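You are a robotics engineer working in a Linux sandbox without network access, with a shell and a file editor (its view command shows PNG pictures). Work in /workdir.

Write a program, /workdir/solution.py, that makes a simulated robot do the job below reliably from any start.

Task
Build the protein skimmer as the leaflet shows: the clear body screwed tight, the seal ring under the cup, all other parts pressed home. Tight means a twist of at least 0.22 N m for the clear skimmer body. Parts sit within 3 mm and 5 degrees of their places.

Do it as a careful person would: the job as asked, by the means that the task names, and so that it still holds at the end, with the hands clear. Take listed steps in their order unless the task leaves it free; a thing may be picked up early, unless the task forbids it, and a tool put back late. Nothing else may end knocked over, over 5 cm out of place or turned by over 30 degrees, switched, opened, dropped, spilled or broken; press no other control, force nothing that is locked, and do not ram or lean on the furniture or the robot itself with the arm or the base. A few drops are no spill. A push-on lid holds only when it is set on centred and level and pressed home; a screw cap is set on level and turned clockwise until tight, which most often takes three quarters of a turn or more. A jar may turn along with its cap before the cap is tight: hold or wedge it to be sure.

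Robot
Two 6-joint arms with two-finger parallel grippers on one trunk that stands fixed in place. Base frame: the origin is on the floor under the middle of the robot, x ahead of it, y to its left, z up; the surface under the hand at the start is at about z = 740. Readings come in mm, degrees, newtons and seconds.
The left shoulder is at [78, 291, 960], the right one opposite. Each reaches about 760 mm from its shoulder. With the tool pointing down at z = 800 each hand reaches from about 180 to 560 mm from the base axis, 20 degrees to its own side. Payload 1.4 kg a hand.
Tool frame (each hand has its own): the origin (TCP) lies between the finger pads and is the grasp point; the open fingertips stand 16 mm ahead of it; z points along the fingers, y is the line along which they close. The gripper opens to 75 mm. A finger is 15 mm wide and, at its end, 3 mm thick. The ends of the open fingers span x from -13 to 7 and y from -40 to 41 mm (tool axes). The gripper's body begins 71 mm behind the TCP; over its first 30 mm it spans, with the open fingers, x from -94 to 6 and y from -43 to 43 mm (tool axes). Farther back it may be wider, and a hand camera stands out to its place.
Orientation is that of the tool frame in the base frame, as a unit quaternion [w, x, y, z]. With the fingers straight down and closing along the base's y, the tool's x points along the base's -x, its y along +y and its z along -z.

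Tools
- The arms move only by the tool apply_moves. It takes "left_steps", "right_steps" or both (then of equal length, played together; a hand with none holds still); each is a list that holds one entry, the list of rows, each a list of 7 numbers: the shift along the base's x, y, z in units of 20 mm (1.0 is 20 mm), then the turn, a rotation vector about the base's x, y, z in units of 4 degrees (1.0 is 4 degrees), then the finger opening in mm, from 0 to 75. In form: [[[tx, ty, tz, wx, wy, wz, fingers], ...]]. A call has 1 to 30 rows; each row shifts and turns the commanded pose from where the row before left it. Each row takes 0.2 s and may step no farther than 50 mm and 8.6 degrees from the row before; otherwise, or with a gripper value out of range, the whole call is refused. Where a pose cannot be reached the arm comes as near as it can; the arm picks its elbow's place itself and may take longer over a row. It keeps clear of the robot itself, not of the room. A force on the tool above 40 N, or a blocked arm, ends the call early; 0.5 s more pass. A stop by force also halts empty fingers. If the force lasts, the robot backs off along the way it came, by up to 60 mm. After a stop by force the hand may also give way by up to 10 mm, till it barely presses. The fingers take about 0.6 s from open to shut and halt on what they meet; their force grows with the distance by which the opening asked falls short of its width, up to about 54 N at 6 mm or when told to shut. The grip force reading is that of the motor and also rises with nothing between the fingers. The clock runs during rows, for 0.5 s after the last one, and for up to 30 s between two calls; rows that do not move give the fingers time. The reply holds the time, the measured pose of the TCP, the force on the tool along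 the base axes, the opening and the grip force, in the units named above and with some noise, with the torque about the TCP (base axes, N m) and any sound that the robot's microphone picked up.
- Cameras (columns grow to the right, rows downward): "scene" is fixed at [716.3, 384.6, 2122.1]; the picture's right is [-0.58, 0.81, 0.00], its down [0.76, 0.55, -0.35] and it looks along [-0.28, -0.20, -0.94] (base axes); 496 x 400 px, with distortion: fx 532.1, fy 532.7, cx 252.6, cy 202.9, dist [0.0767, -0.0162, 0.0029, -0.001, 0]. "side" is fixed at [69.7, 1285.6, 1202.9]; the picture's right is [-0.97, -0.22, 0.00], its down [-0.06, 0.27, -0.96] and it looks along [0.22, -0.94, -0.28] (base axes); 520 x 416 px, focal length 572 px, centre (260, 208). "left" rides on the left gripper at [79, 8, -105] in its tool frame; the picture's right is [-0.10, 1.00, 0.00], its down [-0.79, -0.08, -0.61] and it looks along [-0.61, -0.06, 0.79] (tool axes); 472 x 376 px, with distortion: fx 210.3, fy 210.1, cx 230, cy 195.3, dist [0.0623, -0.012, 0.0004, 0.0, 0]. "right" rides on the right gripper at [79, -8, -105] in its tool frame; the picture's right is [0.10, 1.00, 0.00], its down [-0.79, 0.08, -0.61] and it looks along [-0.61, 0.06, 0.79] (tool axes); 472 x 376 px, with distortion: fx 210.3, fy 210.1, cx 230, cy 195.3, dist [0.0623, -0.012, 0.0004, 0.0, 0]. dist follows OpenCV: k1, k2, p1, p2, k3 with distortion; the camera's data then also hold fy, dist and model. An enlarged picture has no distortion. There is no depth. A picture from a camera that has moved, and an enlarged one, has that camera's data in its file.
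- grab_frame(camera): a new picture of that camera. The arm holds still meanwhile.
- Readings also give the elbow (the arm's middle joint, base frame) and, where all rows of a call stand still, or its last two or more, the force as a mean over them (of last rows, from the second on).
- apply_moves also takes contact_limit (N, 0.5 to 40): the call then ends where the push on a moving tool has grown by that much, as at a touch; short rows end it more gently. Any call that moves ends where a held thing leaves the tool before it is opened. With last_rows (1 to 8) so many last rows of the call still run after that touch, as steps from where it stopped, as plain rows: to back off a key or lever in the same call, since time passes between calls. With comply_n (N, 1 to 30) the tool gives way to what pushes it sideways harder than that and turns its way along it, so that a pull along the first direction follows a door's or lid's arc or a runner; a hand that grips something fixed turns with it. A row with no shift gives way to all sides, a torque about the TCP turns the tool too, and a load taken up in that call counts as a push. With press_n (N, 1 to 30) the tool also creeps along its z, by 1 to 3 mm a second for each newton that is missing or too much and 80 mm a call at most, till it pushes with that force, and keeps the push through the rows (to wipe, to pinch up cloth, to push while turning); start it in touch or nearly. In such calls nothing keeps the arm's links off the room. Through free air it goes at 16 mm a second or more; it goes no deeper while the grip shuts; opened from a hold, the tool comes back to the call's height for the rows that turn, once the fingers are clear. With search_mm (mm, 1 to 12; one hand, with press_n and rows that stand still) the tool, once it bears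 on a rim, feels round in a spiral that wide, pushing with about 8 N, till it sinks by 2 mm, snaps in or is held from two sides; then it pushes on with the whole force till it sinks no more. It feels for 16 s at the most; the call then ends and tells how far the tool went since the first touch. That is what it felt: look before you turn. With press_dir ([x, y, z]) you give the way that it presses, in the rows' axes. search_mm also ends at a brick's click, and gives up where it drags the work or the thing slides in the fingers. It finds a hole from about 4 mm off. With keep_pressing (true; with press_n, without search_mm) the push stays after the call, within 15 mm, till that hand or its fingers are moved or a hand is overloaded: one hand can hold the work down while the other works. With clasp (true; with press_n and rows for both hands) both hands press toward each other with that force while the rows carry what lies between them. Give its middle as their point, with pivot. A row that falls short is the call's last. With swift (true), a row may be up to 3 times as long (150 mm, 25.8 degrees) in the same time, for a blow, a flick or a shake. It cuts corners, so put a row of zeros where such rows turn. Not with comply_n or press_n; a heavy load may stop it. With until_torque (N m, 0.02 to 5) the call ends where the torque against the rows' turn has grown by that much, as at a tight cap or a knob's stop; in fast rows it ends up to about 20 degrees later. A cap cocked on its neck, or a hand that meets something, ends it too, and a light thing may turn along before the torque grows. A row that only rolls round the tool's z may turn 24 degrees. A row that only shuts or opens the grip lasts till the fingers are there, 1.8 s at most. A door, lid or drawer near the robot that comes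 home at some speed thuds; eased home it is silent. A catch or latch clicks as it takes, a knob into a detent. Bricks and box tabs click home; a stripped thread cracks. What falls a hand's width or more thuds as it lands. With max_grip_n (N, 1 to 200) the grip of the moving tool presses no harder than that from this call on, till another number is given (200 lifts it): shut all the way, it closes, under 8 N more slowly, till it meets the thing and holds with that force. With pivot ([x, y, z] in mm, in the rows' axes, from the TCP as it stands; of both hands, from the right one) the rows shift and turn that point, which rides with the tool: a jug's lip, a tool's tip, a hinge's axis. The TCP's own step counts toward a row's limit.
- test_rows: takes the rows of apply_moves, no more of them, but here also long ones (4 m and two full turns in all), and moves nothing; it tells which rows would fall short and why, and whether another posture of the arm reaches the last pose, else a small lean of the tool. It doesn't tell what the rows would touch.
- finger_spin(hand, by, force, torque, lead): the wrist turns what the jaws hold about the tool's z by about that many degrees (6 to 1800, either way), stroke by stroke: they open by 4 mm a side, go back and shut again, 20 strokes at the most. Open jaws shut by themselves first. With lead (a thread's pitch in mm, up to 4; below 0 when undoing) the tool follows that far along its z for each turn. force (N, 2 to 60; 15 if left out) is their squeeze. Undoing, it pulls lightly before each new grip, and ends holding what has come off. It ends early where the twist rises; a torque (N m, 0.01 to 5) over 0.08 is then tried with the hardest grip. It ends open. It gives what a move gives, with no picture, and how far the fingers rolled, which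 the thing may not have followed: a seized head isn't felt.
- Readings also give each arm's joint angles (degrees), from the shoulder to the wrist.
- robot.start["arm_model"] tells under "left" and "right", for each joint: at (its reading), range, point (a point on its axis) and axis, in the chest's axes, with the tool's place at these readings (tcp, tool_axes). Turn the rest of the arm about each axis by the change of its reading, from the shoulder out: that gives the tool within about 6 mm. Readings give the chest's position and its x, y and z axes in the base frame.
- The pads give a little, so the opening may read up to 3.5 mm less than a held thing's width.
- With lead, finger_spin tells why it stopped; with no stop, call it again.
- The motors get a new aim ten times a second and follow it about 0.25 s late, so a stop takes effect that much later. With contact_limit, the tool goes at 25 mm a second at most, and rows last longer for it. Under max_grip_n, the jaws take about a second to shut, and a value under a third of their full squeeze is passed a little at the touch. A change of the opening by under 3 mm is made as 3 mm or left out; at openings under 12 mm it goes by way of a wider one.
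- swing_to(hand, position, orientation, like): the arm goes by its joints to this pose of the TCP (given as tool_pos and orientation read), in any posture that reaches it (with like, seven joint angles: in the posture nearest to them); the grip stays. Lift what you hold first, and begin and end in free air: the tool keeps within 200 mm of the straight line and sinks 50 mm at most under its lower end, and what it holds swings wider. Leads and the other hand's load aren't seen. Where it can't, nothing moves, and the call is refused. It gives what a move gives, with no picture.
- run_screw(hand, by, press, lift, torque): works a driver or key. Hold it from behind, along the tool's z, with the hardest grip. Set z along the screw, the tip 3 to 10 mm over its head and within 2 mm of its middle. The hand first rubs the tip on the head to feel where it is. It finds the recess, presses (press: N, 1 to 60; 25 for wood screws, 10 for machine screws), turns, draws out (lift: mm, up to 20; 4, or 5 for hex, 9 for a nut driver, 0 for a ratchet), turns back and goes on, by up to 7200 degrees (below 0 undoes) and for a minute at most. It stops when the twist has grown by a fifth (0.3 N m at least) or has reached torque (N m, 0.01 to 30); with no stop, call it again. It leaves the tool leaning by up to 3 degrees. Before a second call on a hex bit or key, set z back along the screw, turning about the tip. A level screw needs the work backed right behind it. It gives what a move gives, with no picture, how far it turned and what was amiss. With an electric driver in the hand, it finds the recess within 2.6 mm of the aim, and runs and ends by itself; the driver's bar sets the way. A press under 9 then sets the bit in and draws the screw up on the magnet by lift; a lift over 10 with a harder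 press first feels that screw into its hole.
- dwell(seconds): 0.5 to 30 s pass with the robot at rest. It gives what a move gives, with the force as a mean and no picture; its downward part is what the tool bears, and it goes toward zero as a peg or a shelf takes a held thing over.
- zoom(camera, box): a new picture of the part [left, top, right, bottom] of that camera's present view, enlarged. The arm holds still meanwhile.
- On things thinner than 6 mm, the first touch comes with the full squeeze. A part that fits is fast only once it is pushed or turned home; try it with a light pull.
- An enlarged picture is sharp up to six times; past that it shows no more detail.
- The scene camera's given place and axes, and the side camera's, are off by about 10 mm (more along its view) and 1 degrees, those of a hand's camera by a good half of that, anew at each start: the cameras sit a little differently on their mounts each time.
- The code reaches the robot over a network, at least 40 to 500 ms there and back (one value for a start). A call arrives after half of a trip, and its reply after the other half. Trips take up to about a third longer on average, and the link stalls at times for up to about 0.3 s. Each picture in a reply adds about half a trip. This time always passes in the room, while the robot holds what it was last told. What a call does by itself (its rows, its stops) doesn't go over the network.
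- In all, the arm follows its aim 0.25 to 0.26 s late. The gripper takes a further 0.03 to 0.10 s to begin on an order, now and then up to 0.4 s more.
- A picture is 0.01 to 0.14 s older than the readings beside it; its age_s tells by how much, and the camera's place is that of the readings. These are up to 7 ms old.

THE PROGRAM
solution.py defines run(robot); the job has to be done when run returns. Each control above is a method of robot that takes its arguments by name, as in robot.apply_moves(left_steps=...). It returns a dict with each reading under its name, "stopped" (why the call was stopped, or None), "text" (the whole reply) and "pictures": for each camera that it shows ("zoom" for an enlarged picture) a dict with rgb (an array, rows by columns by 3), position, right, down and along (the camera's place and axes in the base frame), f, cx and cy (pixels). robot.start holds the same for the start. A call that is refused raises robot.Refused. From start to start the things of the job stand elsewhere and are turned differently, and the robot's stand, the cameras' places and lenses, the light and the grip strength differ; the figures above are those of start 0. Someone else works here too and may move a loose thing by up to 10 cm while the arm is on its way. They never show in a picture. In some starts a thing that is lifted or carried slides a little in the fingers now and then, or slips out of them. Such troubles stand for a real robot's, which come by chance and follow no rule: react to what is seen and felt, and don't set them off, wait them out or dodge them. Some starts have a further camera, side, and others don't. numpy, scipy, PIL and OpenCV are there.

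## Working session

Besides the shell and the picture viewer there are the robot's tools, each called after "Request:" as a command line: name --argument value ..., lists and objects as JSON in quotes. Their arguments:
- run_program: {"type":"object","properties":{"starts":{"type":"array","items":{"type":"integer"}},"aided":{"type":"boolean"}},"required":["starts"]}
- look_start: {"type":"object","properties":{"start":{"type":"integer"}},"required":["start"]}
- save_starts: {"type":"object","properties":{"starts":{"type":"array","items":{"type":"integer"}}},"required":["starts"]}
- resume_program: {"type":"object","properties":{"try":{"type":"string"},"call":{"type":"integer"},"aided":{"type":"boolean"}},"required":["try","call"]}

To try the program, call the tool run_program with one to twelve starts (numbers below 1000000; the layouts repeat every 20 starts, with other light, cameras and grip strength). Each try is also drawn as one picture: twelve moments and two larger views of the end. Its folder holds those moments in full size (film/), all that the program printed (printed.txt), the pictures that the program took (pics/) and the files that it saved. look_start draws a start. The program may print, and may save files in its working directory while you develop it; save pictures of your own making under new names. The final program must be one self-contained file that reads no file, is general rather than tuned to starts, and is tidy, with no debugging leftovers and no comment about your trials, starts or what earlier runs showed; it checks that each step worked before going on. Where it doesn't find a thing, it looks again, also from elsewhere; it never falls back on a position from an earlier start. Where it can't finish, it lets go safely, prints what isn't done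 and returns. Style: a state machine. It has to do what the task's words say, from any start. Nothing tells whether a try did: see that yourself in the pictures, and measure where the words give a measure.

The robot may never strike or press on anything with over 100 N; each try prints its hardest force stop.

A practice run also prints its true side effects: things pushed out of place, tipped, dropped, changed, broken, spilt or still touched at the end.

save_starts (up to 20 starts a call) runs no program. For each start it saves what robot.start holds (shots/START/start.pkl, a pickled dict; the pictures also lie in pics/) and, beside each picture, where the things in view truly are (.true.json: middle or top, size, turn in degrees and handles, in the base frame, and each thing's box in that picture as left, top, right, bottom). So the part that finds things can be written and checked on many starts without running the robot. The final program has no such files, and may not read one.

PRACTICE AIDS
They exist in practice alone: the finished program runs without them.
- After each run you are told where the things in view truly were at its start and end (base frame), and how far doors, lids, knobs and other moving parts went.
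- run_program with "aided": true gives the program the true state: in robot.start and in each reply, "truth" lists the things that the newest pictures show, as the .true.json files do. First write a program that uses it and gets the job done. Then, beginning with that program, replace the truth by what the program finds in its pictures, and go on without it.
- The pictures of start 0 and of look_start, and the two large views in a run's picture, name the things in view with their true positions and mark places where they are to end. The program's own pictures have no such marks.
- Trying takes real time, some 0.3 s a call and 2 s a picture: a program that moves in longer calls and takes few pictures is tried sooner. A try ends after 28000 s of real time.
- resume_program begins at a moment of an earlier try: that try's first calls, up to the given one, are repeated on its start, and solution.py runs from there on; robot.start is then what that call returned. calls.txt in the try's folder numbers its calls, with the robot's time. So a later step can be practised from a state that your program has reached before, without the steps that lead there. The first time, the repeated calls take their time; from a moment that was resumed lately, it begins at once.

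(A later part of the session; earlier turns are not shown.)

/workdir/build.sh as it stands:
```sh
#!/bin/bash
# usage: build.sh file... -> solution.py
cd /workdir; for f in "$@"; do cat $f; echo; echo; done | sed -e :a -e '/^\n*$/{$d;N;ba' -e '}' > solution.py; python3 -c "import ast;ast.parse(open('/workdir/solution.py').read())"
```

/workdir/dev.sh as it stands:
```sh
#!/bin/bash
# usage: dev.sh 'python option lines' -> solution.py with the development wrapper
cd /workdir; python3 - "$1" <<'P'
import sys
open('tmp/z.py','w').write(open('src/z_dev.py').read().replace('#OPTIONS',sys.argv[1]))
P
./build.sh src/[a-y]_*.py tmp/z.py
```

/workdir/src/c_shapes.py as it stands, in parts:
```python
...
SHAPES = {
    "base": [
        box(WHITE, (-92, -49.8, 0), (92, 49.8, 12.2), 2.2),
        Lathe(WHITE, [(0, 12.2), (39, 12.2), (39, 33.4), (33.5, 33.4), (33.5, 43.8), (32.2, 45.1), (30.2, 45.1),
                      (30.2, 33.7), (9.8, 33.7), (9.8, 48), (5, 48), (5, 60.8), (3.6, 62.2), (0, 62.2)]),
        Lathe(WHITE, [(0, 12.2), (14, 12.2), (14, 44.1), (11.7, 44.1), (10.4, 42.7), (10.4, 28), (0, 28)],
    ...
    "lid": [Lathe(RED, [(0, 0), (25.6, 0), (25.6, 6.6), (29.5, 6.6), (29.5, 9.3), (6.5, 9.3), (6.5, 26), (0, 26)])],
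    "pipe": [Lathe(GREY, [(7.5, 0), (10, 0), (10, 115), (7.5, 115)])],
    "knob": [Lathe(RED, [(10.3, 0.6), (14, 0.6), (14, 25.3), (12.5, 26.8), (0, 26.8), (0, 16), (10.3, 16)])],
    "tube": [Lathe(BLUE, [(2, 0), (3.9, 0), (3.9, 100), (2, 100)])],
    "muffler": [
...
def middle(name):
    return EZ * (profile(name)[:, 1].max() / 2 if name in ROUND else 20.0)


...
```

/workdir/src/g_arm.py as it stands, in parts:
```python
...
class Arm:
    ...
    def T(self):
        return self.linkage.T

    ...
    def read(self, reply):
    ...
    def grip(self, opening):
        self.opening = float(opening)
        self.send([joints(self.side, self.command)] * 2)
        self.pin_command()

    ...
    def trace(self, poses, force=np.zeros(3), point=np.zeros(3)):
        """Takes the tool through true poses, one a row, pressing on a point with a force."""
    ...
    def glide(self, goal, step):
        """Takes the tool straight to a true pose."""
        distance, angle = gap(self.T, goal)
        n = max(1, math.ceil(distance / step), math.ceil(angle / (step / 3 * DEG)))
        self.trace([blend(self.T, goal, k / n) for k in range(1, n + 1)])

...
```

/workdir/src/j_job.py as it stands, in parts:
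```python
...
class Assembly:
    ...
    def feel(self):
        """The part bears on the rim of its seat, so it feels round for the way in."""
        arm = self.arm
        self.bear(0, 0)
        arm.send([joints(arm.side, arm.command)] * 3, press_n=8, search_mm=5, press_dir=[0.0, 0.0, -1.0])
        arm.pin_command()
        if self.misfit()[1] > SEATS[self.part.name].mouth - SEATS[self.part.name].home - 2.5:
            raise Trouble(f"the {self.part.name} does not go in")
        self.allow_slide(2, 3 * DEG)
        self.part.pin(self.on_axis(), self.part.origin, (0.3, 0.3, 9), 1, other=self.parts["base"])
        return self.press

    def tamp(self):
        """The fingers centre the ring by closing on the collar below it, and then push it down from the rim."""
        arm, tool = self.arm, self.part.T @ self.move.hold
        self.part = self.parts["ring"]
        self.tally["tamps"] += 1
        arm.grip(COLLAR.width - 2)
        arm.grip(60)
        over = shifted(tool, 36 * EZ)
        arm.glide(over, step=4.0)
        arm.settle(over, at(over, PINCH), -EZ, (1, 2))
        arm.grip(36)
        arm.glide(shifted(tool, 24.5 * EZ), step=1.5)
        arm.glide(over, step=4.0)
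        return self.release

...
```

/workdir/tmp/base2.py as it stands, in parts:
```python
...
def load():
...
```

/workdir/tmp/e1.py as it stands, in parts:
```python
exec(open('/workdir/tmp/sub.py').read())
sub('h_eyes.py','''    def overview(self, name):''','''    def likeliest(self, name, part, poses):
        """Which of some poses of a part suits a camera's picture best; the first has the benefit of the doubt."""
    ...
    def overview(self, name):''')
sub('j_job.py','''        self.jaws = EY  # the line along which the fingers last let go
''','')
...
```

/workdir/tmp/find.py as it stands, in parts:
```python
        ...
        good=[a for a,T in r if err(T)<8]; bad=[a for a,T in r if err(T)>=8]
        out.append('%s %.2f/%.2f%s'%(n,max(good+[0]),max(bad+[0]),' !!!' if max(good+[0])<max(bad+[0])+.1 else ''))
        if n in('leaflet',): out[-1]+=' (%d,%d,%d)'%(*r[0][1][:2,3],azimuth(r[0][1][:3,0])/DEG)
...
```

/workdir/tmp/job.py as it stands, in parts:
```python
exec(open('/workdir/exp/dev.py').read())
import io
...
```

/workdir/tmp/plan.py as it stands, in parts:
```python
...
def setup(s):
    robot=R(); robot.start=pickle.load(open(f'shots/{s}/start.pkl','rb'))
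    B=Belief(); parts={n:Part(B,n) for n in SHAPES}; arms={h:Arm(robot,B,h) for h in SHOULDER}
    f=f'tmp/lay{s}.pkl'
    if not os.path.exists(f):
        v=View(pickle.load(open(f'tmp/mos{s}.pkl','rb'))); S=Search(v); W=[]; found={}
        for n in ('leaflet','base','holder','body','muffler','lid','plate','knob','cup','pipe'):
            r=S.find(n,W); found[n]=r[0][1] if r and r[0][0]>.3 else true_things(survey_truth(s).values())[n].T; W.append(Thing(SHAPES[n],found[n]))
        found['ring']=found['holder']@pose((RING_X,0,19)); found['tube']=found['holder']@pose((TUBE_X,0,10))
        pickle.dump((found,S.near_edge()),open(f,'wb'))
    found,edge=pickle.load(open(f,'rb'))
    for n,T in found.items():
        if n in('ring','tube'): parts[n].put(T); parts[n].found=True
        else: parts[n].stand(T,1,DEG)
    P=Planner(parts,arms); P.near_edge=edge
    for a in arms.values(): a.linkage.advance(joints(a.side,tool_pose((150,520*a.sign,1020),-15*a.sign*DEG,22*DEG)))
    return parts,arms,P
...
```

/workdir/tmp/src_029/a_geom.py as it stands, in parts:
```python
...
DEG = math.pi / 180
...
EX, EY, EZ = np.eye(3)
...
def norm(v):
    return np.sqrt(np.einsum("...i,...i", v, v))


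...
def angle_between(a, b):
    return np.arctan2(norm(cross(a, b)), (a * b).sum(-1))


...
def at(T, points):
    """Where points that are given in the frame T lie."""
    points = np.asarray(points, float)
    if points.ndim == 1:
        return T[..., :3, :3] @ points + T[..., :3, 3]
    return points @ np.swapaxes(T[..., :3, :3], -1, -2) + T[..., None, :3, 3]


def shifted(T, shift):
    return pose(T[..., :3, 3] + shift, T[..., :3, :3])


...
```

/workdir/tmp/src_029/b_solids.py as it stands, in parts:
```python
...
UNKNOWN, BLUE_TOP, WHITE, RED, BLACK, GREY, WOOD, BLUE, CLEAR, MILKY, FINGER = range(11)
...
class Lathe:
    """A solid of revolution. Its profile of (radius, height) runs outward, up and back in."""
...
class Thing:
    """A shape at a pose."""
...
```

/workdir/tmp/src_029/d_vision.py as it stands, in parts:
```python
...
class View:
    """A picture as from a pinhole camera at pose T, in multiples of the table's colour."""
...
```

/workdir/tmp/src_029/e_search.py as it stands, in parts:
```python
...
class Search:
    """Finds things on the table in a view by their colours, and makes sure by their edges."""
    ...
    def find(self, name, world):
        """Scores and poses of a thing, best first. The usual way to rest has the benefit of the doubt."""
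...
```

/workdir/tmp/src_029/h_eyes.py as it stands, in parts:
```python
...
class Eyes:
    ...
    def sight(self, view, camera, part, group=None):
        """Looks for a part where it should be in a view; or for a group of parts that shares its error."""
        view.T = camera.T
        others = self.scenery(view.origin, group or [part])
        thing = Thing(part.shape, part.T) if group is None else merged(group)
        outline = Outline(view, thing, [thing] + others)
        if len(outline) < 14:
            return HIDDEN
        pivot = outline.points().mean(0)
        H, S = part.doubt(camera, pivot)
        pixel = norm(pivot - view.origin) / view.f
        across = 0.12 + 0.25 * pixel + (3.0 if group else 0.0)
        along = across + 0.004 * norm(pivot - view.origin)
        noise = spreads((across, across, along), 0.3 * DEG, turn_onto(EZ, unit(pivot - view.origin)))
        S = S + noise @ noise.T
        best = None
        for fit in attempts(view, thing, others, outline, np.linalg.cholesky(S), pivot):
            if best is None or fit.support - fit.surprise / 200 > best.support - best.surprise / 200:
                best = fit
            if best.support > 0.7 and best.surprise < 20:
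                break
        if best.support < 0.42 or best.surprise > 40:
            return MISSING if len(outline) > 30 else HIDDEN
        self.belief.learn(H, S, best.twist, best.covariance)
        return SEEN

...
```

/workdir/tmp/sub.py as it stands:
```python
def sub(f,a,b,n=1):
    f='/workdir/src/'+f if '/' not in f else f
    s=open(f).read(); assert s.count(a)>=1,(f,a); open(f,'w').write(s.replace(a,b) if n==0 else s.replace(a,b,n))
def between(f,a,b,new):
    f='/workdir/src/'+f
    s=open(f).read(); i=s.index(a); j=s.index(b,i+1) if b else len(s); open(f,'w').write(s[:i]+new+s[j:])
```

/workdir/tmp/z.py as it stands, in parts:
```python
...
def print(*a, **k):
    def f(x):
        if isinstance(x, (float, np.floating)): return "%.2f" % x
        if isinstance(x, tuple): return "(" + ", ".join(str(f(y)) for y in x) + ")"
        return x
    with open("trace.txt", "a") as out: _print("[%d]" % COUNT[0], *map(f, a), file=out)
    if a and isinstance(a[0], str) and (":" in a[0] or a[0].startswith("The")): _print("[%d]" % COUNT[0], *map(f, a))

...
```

```bash
cd /workdir && cat > tmp/e.py <<'E'
exec(open('/workdir/tmp/sub.py').read())
sub('c_shapes.py','''    "pipe": [Lathe(GREY, [(7.5, 0), (10, 0), (10, 115), (7.5, 115)])],''','''    "pipe": [
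        Lathe(GREY, [(7.5, 0), (10, 0), (10, 115), (7.5, 115)]),
        Lathe(BLACK, [(0, 0), (7.5, 0), (7.5, 115), (0, 115)], fitted=False)],''')
sub('h_eyes.py','''        if best.support < 0.42 or best.surprise > 40:''','''        vague = np.trace(S[:3, :3]) > 8.0 ** 2  # the wider the search, the better a chance likeness
        if best.support < (0.42 if vague else 0.33) or best.surprise > 40:''')
sub('j_job.py','''        arm.grip(36)
        arm.glide(shifted(tool, 24.5 * EZ), step=1.5)
        arm.glide(over, step=4.0)
''','''        for opening in (41, 44):
            arm.grip(opening)
            arm.glide(shifted(tool, 17 * EZ), step=1.5)
            arm.glide(over, step=4.0)
''')
E
python3 tmp/e.py
cat > tmp/e.py <<'E'
exec(open('/workdir/exp/dev.py').read())
new=SHAPES['pipe']; old=new[:1]
for s in map(int,sys.argv[1:]):
    v=View(pickle.load(open(f'tmp/mos{s}.pkl','rb'))); S=Search(v)
    found,edge=pickle.load(open(f'tmp/lay{s}.pkl','rb'))
    W=[Thing(SHAPES[n],T) for n,T in found.items() if n!='pipe']
    out=[]
    for shape in (old,new):
        SHAPES['pipe']=shape
        r=S.find('pipe',W)
        err=lambda T:norm(at(T,middle('pipe'))-at(found['pipe'],middle('pipe')))+angle_between(T[:3,2],EZ)/DEG
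        good=[a for a,T in r if err(T)<8]; bad=[a for a,T in r if err(T)>=8]
        out.append('%.2f/%.2f'%(max(good+[0]),max(bad+[0])))
    print(s,out,flush=True)
E
export OMP_NUM_THREADS=1; (python3 tmp/e.py 0 1 2 3 4 5 6 7 8 9 > tmp/o1 &  python3 tmp/e.py 10 11 12 13 14 15 16 17 18 19 > tmp/o2; wait); cat tmp/o1 tmp/o2; ./tr.sh 033_start11 325 420 | head -120
```

```text
0 ['0.66/0.01', '0.59/0.16']
1 ['0.92/0.35', '0.92/0.41']
2 ['0.81/0.23', '0.69/0.26']
3 ['0.94/0.28', '0.91/0.21']
4 ['0.91/0.31', '0.88/0.24']
5 ['0.84/0.20', '0.70/0.24']
6 ['0.87/0.29', '0.88/0.24']
7 ['0.75/0.36', '0.78/0.23']
8 ['0.61/0.43', '0.61/0.43']
9 ['0.77/0.18', '0.78/0.38']
10 ['0.74/0.22', '0.65/0.20']
11 ['0.89/0.32', '0.85/0.37']
12 ['0.94/0.53', '0.94/0.42']
13 ['0.95/0.28', '0.93/0.25']
14 ['0.64/0.12', '0.60/0.22']
15 ['0.90/0.25', '0.81/0.35']
16 ['0.77/0.40', '0.65/0.39']
17 ['0.92/0.46', '0.82/0.37']
18 ['0.86/0.31', '0.87/0.23']
19 ['0.61/0.14', '0.46/0.17']
[325] o left body 0.88/1/244/0.7; ring 0.78/1/342/0.6
[326] r 8 [309.5 55.1 934.4] F [0.5 0.6 -0.5] M [-0.04 0.04 0] w 4.20 57.10  m [0.88 25.12 0.24]
[327] r 8 [309.9 56.1 931.7] F [3.4 3.5 0.2] M [-0.03 0.03 0.02] w 4.20 56.70  m [0.32 22.35 0.18]
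[328] o right base 0.97/0/102/0.3; body 0.86/0/149/0.2; ring 0.86/0/554/0.1
[329] o left body 0.88/1/241/0.5; ring 0.78/1/340/0.5
[329] truth [328, 44, 915] 1 -29 [913, 918] base [328, 44, 773] 89 0
[329] == release ring right [0.45 22.43 0.32]
[330] r 2 [310.3 55.8 931.4] F [0.2 -0.4 -0.1] M [-0.02 0.03 0.01] w 21.20 0  m [0.45 22.43 0.32]
[331] r 8 [306.2 45.5 975.7] F [-0.2 -1.1 -1.9] M [0 0 -0.06] w 21.20 0.10  m [0.45 22.43 0.32]
[332] o right body 0.79/1/144/1.7
[334] o right base 0.97/0/208/0.2; body 0.91/0/136/0.0; ring 0.87/2/251/1.2
[335] o left base 0.98/0/32/0.1; body 0.89/1/135/0.8; ring 0.91/1/157/0.4
[336] o right base 0.90/0/129/0.3; body 0.93/0/158/0.1; ring 0.89/0/401/0.3
[337] o left body 0.88/0/243/0.2; ring 0.85/2/309/0.9
[337] truth [328, 44, 904] 16 -35 [893, 915] base [328, 44, 773] 89 0
[337] == choose ring right [0.01 11.31 16.1]
[337] == reach body left [0.09 0.02 0.21]
[338] r 22 [149.3 -522.4 1019.5] F [1.2 -1.7 -0.1] M [-0.05 0.02 -0.04] w 21.20 0 
[339] l 12 [328.7 38.3 953] F [2.2 -1.8 1.6] M [0.05 0.03 0.04] w 65.90 0.10  m [0.09 0.02 0.21]
[340] o left body 0.71/2/130/2.6
[341] l 8 [327.8 43.3 924.8] F [0.2 1.1 0.2] M [0.01 0.04 -0.02] w 65.90 0.10  m [0.09 0.02 0.2]
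[342] o left body 0.69/4/119/1.8
[343] l 8 [327 40.3 904.8] F [-0.2 0.7 0.8] M [0 0.04 -0.01] w 65.90 0  m [0.08 0.02 0.2]
[343] == close_in body left [0.08 0.02 0.2]
[344] l 8 [326.5 39 900.6] F [0.5 0.3 1.5] M [0.03 -0.01 -0.05] w 65.90 0.10  m [0.08 0.02 0.2]
[345] l 8 [327.9 39.7 899] F [-0.2 -0.1 1] M [0.02 -0.01 0.02] w 65.90 0.10  m [0.08 0.02 0.2]
[346] o left body 0.76/0/110/0.4
[346] truth [328, 44, 842] 0 77 [774, 909] base [328, 44, 773] 89 0
[346] == tamp body left [0.08 0.02 0.19]
[347] l 2 [327.6 41.1 898.1] F [-0.3 1.5 0.1] M [-0.01 0.11 0.04] w 48.60 9.70  m [0.02 11.32 16.1]
[348] l 2 [327.3 40.8 898] F [0.1 2 0.3] M [0.04 -0.02 0.02] w 59.50 0  m [0.02 11.32 16.1]
[349] l 10 [327.9 39.7 938.8] F [0.1 0.4 -1.5] M [-0.03 -0.02 0] w 59.50 0  m [0.02 11.32 16.1]
[350] l 8 [327.8 40.2 935.9] F [2.2 -1.8 0.7] M [0.03 -0.01 -0.05] w 59.50 0.10  m [0.02 11.32 16.1]
[351] l 8 [328.9 41.3 937.8] F [-0.4 -0.7 0.2] M [0.02 -0.03 0.04] w 59.50 0  m [0.02 11.32 16.1]
[352] l 8 [328.4 43 934.6] F [0.5 -1.2 0.1] M [0.03 0.02 -0.02] w 59.50 0  m [0.02 11.32 16.1]
[353] l 2 [328.1 42.8 934.6] F [1 -0.2 1.7] M [0.03 -0.01 -0.03] w 35.60 0  m [0.02 11.32 16.1]
[354] l 7 [327.9 43.4 928.7] F [1.5 -0.9 4.6] M [-0.02 0.04 -0.04] w 35.60 0.10  m [0.02 11.32 16.1]
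[355] l 2 [330.4 42.6 937.4] F [-2.2 2.9 -2.8] M [-0.02 0.01 0] w 35.60 0.20  m [0.02 11.32 16.1]
[355] truth [328, 44, 904] 15 -35 [894, 915] base [328, 44, 773] 89 0
[355] == release ring left [0.02 11.32 16.1]
[356] l 2 [330.6 42.5 937.8] F [-1.6 2.5 -1.8] M [-0.03 -0.02 0] w 65.70 0  m [0.02 11.32 16.1]
[357] l 8 [332.3 41.9 986.3] F [-2.9 3.4 -1.6] M [-0.04 0.01 -0.02] w 65.70 0.10  m [0.02 11.32 16.1]
[358] o left body 0.56/2/119/2.3
[360] o left base 0.94/1/182/1.0; body 0.78/2/125/0.4; ring 0.87/2/343/2.3
[361] o left base 0.98/0/150/0.7; body 0.85/2/117/0.4; ring 0.87/1/467/0.3
[361] truth [328, 44, 904] 15 -35 [894, 915] base [328, 44, 773] 89 0
[361] == choose ring left [0.31 11.77 17.12]
[361] == reach body left [0.06 0 0.18]
[362] l 1 [331.9 40.7 944.6] F [4 -4.2 0.7] M [0.04 0.01 0.02] w 65.70 0  m [0.06 0 0.18]
[363] o left body 0.70/1/115/1.1
[364] l 8 [328.7 41.3 924.5] F [1.1 -0.8 1] M [0.05 0.01 -0.02] w 65.70 0  m [0.06 0 0.18]
[365] o left body 0.71/1/105/0.6
[366] l 7 [328 41.7 905.3] F [0 1.1 1.5] M [0.05 0.03 -0.01] w 65.70 0.10  m [0.06 0.01 0.18]
[366] == close_in body left [0.06 0.01 0.18]
[367] l 8 [325.9 41.7 898.9] F [-1.8 1.7 -0.3] M [0.05 -0.03 0] w 65.70 0.20  m [0.06 0.01 0.18]
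[368] l 8 [328.9 40.3 902.7] F [1 0.3 0.7] M [0.04 0.01 -0.05] w 65.70 0  m [0.06 0.01 0.18]
[369] l 8 [325.6 42.4 897.8] F [-1.7 1.3 -0.3] M [0 -0.03 -0.02] w 65.70 0  m [0.06 0.01 0.18]
[370] o left body 0.75/0/115/0.6
[371] l 8 [327.2 40.5 901.2] F [0.1 0.9 0.2] M [0 -0.01 0] w 65.70 0.20  m [0.06 0.01 0.18]
[372] l 8 [326.9 42.4 899.8] F [-1.5 1.2 0.9] M [0.05 0.04 0] w 65.70 0  m [0.06 0.01 0.18]
[373] l 8 [326 42.1 899.6] F [-2.1 3.2 0.1] M [0.02 0.01 -0.03] w 65.70 0.10  m [0.06 0.01 0.18]
[374] o left body 0.79/0/119/0.2
[374] truth [328, 44, 842] 0 77 [774, 909] base [328, 44, 773] 89 0
[374] == tamp body left [0.06 0.01 0.18]
[375] l 2 [326.4 42.3 899.7] F [-1.7 2.7 0.4] M [0.01 0.1 -0.02] w 48.50 10.40  m [0.29 11.71 17.14]
[376] l 2 [326.1 42 899.7] F [-1.6 2.2 0.4] M [0 -0.05 -0.05] w 60.50 0.10  m [0.29 11.71 17.14]
[377] l 10 [327.6 39.7 939.5] F [-0.4 0.5 -1.8] M [-0.02 -0.01 0.01] w 60.50 0.10  m [0.29 11.71 17.14]
[378] l 8 [327.2 41.5 935.5] F [0.8 0.3 0.9] M [0 -0.01 -0.02] w 60.50 0.10  m [0.29 11.71 17.14]
[379] l 2 [327.3 41.4 935.1] F [0.4 1 0.9] M [0.02 0.03 -0.03] w 36.50 0  m [0.29 11.71 17.14]
[380] l 8 [327.4 41.2 928.8] F [1.4 -2 3.1] M [0.01 0.08 0.01] w 36.50 0.10  m [0.29 11.71 17.14]
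[381] l 2 [326.4 41.1 938.6] F [-2.5 2.5 -0.8] M [-0.03 -0.06 0] w 36.50 0  m [0.29 11.71 17.14]
[381] truth [328, 44, 904] 15 -35 [893, 915] base [328, 44, 773] 89 0
[381] == release ring left [0.29 11.71 17.14]
[382] l 2 [326.6 40.9 938.6] F [-1.4 0.3 0] M [-0.05 -0.02 0.01] w 66.60 0  m [0.29 11.71 17.14]
[383] l 8 [326.6 40.7 987.6] F [-3.6 3.9 -2.2] M [-0.01 -0.02 -0.01] w 66.60 0  m [0.29 11.71 17.14]
[384] o left body 0.72/0/115/0.7
[386] o left base 0.99/0/152/0.3; body 0.78/0/125/0.2; ring 0.87/2/335/1.4
[387] o left base 1/0/122/0.3; body 0.88/0/117/0.2; ring 0.89/0/470/0.4
[387] truth [328, 44, 904] 15 -35 [893, 915] base [328, 44, 773] 89 0
[387] == choose ring left [0.31 11.12 16.67]
[387] == reach body left [0.07 0.01 0.17]
[388] l 6 [327.5 40.5 953.2] F [-4.3 1.8 0.1] M [0.01 0 -0.06] w 66.60 0  m [0.07 0.01 0.17]
[389] o left body 0.76/1/149/1.8
[390] l 8 [328.7 42.1 926.4] F [-0.1 0.1 0.7] M [0 -0.01 -0.06] w 66.60 0  m [0.07 0.01 0.16]
[391] o left body 0.80/4/124/1.8
[392] l 8 [327.4 41.8 905.4] F [1.2 -0.4 1] M [0.06 -0.01 -0.03] w 66.60 0  m [0.07 0.01 0.16]
[392] == close_in body left [0.07 0.01 0.16]
[393] l 8 [327.3 41.8 900.8] F [-0.5 1.1 1.4] M [0.05 0.03 -0.05] w 66.60 0  m [0.07 0.01 0.16]
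[394] o left body 0.90/0/115/0.5
[394] truth [328, 44, 842] 0 77 [774, 909] base [328, 44, 773] 89 0
[394] == tamp body left [0.06 0.01 0.16]
[395] l 2 [326.8 41.3 900.9] F [0.9 0.9 1.2] M [0.08 0.02 0] w 48.10 6.90  m [0.31 11.1 16.67]
[396] l 2 [326.8 41.3 900.9] F [0 0.4 0.5] M [0.03 0.01 -0.06] w 60.10 0  m [0.31 11.1 16.67]
[397] l 9 [328.8 40 939.6] F [-0.5 -0.4 -1] M [-0.03 -0.04 -0.01] w 60.10 0  m [0.31 11.1 16.67]
[398] l 8 [328.1 41.1 935.5] F [0.6 0.5 1.7] M [0.01 -0.03 -0.02] w 60.10 0  m [0.31 11.1 16.67]
[399] l 8 [328.3 41.7 936.1] F [1.8 -0.1 1.8] M [0.03 -0.02 0.02] w 60.10 0.10  m [0.31 11.1 16.67]
[400] l 8 [326.6 42.8 935.7] F [-4.2 4.7 -0.7] M [0 -0.12 0.02] w 60.10 0  m [0.31 11.1 16.67]
[401] l 2 [326.6 42.5 935.8] F [-1.8 1.2 -0.1] M [0.01 -0.06 0] w 36.10 0.10  m [0.31 11.1 16.67]
[402] l 8 [327.9 40.6 926.4] F [0.6 -0.9 1.4] M [0.06 0.02 0.02] w 36.10 0.10  m [0.31 11.1 16.67]
[403] l 3 [328.5 40.5 940.7] F [-2.1 3.5 -2.6] M [-0.03 -0.02 0.05] w 36.10 0.10  m [0.31 11.1 16.67]
[403] truth [327, 44, 893] 0 -39 [891, 895] base [328, 44, 773] 89 0
[403] == release ring left [0.31 11.1 16.67]
[404] l 2 [329.3 40.1 941.9] F [0.9 -1.5 -0.9] M [0.01 0 0.03] w 66 0  m [0.31 11.1 16.67]
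[405] l 6 [330.5 39 982] F [-6.2 5.9 -4] M [-0.03 0.02 0.02] w 66 0.10  m [0.31 11.1 16.67]
[406] o left body 0.69/1/121/1.8
[408] o left base 0.91/1/306/1.5; body 0.79/3/153/0.9; ring 0.70/1/244/2.2
[409] o left base 0.86/0/187/0.4; body 0.82/0/206/0.3; ring 0.68/0/347/0.4
[409] truth [327, 44, 893] 0 -39 [891, 895] base [328, 44, 773] 89 0
[409] == choose ring left [0.48 -0.29 0.35]
[409] == reach cup left [174.67 -154.27 0.26]
[410] l 5 [351.3 -118.8 891.4] F [-3.4 6.1 0] M [0.03 0.05 -0.05] w 75 0 
[411] g left holder 0.81/1/111/1.8; tube 0.89/0/41/0.1; cup 0.97/3/92/1.7; lid 0.86/0/40/0.7; muffler 0.59/0/41/0.2; 
[412] o left cup 0.97/4/295/1.1
[413] l 1 [352.7 -122.2 852.3] F [1.5 -1.9 0.5] M [0.07 0.08 -0.01] w 75 0.10 
[414] o left cup 0.97/2/315/1.0
[415] l 8 [358.8 -129 830.2] F [-2.1 2.2 0] M [0.04 0.03 0.01] w 75 0.20 
[416] l 8 [354.8 -121.8 821.2] F [-1.9 2.9 -0.2] M [0.07 0.03 0.01] w 75 0.10 
[417] o left cup 0.92/4/336/1.8
[418] l 8 [361.3 -128.3 803.9] F [-2.7 3.4 0.8] M [0.07 0.04 0.03] w 75 0.10 
[418] == close_in cup left [175.03 -154.28 0.19]
```

```bash
cd /workdir && cat > tmp/e.py <<'E'
exec(open('/workdir/tmp/sub.py').read())
sub('j_job.py','''other=self.parts["base"])
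        return self.press
''','''other=self.parts["base"])
        return self.release if "snap" in arm.heard else self.press
''')
E
python3 tmp/e.py; grep -n "== tamp" runs/033_start*/trace.txt | cut -c1-80; ./dev.sh 'RESUME=[("033_start12",590,"choose"),("033_start11",346,"tamp")]
STOP_AT=lambda job,state,part: state=="reach" and part in ("cup","knob")'
```

```text
runs/033_start11/trace.txt:536:[346] == tamp body left wall 701 cpu 62 [0.08 0.0
runs/033_start11/trace.txt:591:[374] == tamp body left wall 732 cpu 63 [0.06 0.0
runs/033_start11/trace.txt:631:[394] == tamp body left wall 755 cpu 64 [0.06 0.0
runs/033_start12/trace.txt:556:[375] == tamp body left wall 718 cpu 66 [0.09 0.0
runs/033_start12/trace.txt:600:[398] == tamp body left wall 746 cpu 67 [0.12 0.1
```

Request:
resume_program --try "033_start11" --call 346 --aided true

```text
start 11: the program ran to its end; ended at 573 s after 16 calls; force stops 0; side effects: none; picture: runs/034_start11/film.png
truly, at the start (base frame, mm): skimmer base middle [455.0, 78.0, 773.0], turned -30.0 degrees; black seal ring middle [485.0, -93.0, 761.0], turned -83.0 degrees; red bubble plate middle [435.0, 440.0, 750.0], turned -144.0 degrees; clear skimmer body middle [413.0, 273.0, 773.0], turned -147.0 degrees; collection cup middle [364.0, -126.0, 771.0], turned -42.0 degrees; red cup lid middle [660.0, -309.0, 753.0], turned 70.0 degrees; grey drain pipe middle [523.0, 380.0, 797.0], turned -59.0 degrees; red level knob middle [607.0, 42.0, 754.0], turned 3.0 degrees; blue air tube middle [495.0, -174.0, 800.0], turned -83.0 degrees; white air muffler middle [505.0, -320.0, 753.0], turned -110.0 degrees; skimmer parts holder middle [489.0, -123.0, 754.0], turned -83.0 degrees
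truly, at the end (base frame, mm): skimmer base middle [328.0, 44.0, 773.0], turned 89.0 degrees; black seal ring middle [327.0, 44.0, 893.0], turned -38.0 degrees; red bubble plate middle [328.0, 44.0, 798.0], turned 155.0 degrees; clear skimmer body middle [328.0, 44.0, 842.0], turned 77.0 degrees; collection cup middle [364.0, -126.0, 771.0], turned -42.0 degrees; red cup lid middle [660.0, -309.0, 753.0], turned 70.0 degrees; grey drain pipe middle [523.0, 380.0, 797.0], turned -59.0 degrees; red level knob middle [607.0, 42.0, 754.0], turned 3.0 degrees; blue air tube middle [494.0, -174.0, 800.0], turned -81.0 degrees; white air muffler middle [505.0, -320.0, 753.0], turned -110.0 degrees; skimmer parts holder middle [486.0, -123.0, 754.0], turned -81.0 degrees
wall 478 cpu 2 calls 362
```

Request:
resume_program --try "033_start12" --call 590 --aided true

```text
start 12: the program ran to its end; ended at 889 s after 39 calls; force stops 0; side effects: none; picture: runs/035_start12/film.png
truly, at the start (base frame, mm): skimmer base middle [568.0, 85.0, 773.0], turned 119.0 degrees; black seal ring middle [404.0, -51.0, 761.0], turned -92.0 degrees; red bubble plate middle [355.0, 128.0, 750.0], turned -14.0 degrees; clear skimmer body middle [541.0, 351.0, 773.0], turned 72.0 degrees; collection cup middle [523.0, -355.0, 771.0], turned 70.0 degrees; red cup lid middle [465.0, -215.0, 753.0], turned 98.0 degrees; grey drain pipe middle [628.0, 423.0, 797.0], turned -68.0 degrees; red level knob middle [399.0, 218.0, 754.0], turned 53.0 degrees; blue air tube middle [401.0, -133.0, 800.0], turned -92.0 degrees; white air muffler middle [628.0, -197.0, 753.0], turned 80.0 degrees; skimmer parts holder middle [403.0, -81.0, 754.0], turned -92.0 degrees
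truly, at the end (base frame, mm): skimmer base middle [437.0, 108.0, 773.0], turned 61.0 degrees; black seal ring middle [436.0, 108.0, 893.0], turned -108.0 degrees; red bubble plate middle [437.0, 108.0, 798.0], turned -9.0 degrees; clear skimmer body middle [437.0, 108.0, 842.0], turned 151.0 degrees; collection cup middle [437.0, 108.0, 926.0], turned 148.0 degrees; red cup lid middle [437.0, 108.0, 964.0], turned -156.0 degrees; grey drain pipe middle [470.0, 168.0, 826.0], turned -127.0 degrees; red level knob middle [399.0, 218.0, 754.0], turned 53.0 degrees; blue air tube middle [401.0, -133.0, 800.0], turned -92.0 degrees; white air muffler middle [628.0, -197.0, 753.0], turned 80.0 degrees; skimmer parts holder middle [403.0, -81.0, 754.0], turned -92.0 degrees; leaflet middle [790.0, 90.0, 873.0], turned -89.0 degrees
wall 727 cpu 5 calls 629
```

```bash
cd /workdir && ./dev.sh ''
```

```text
(no output)
```

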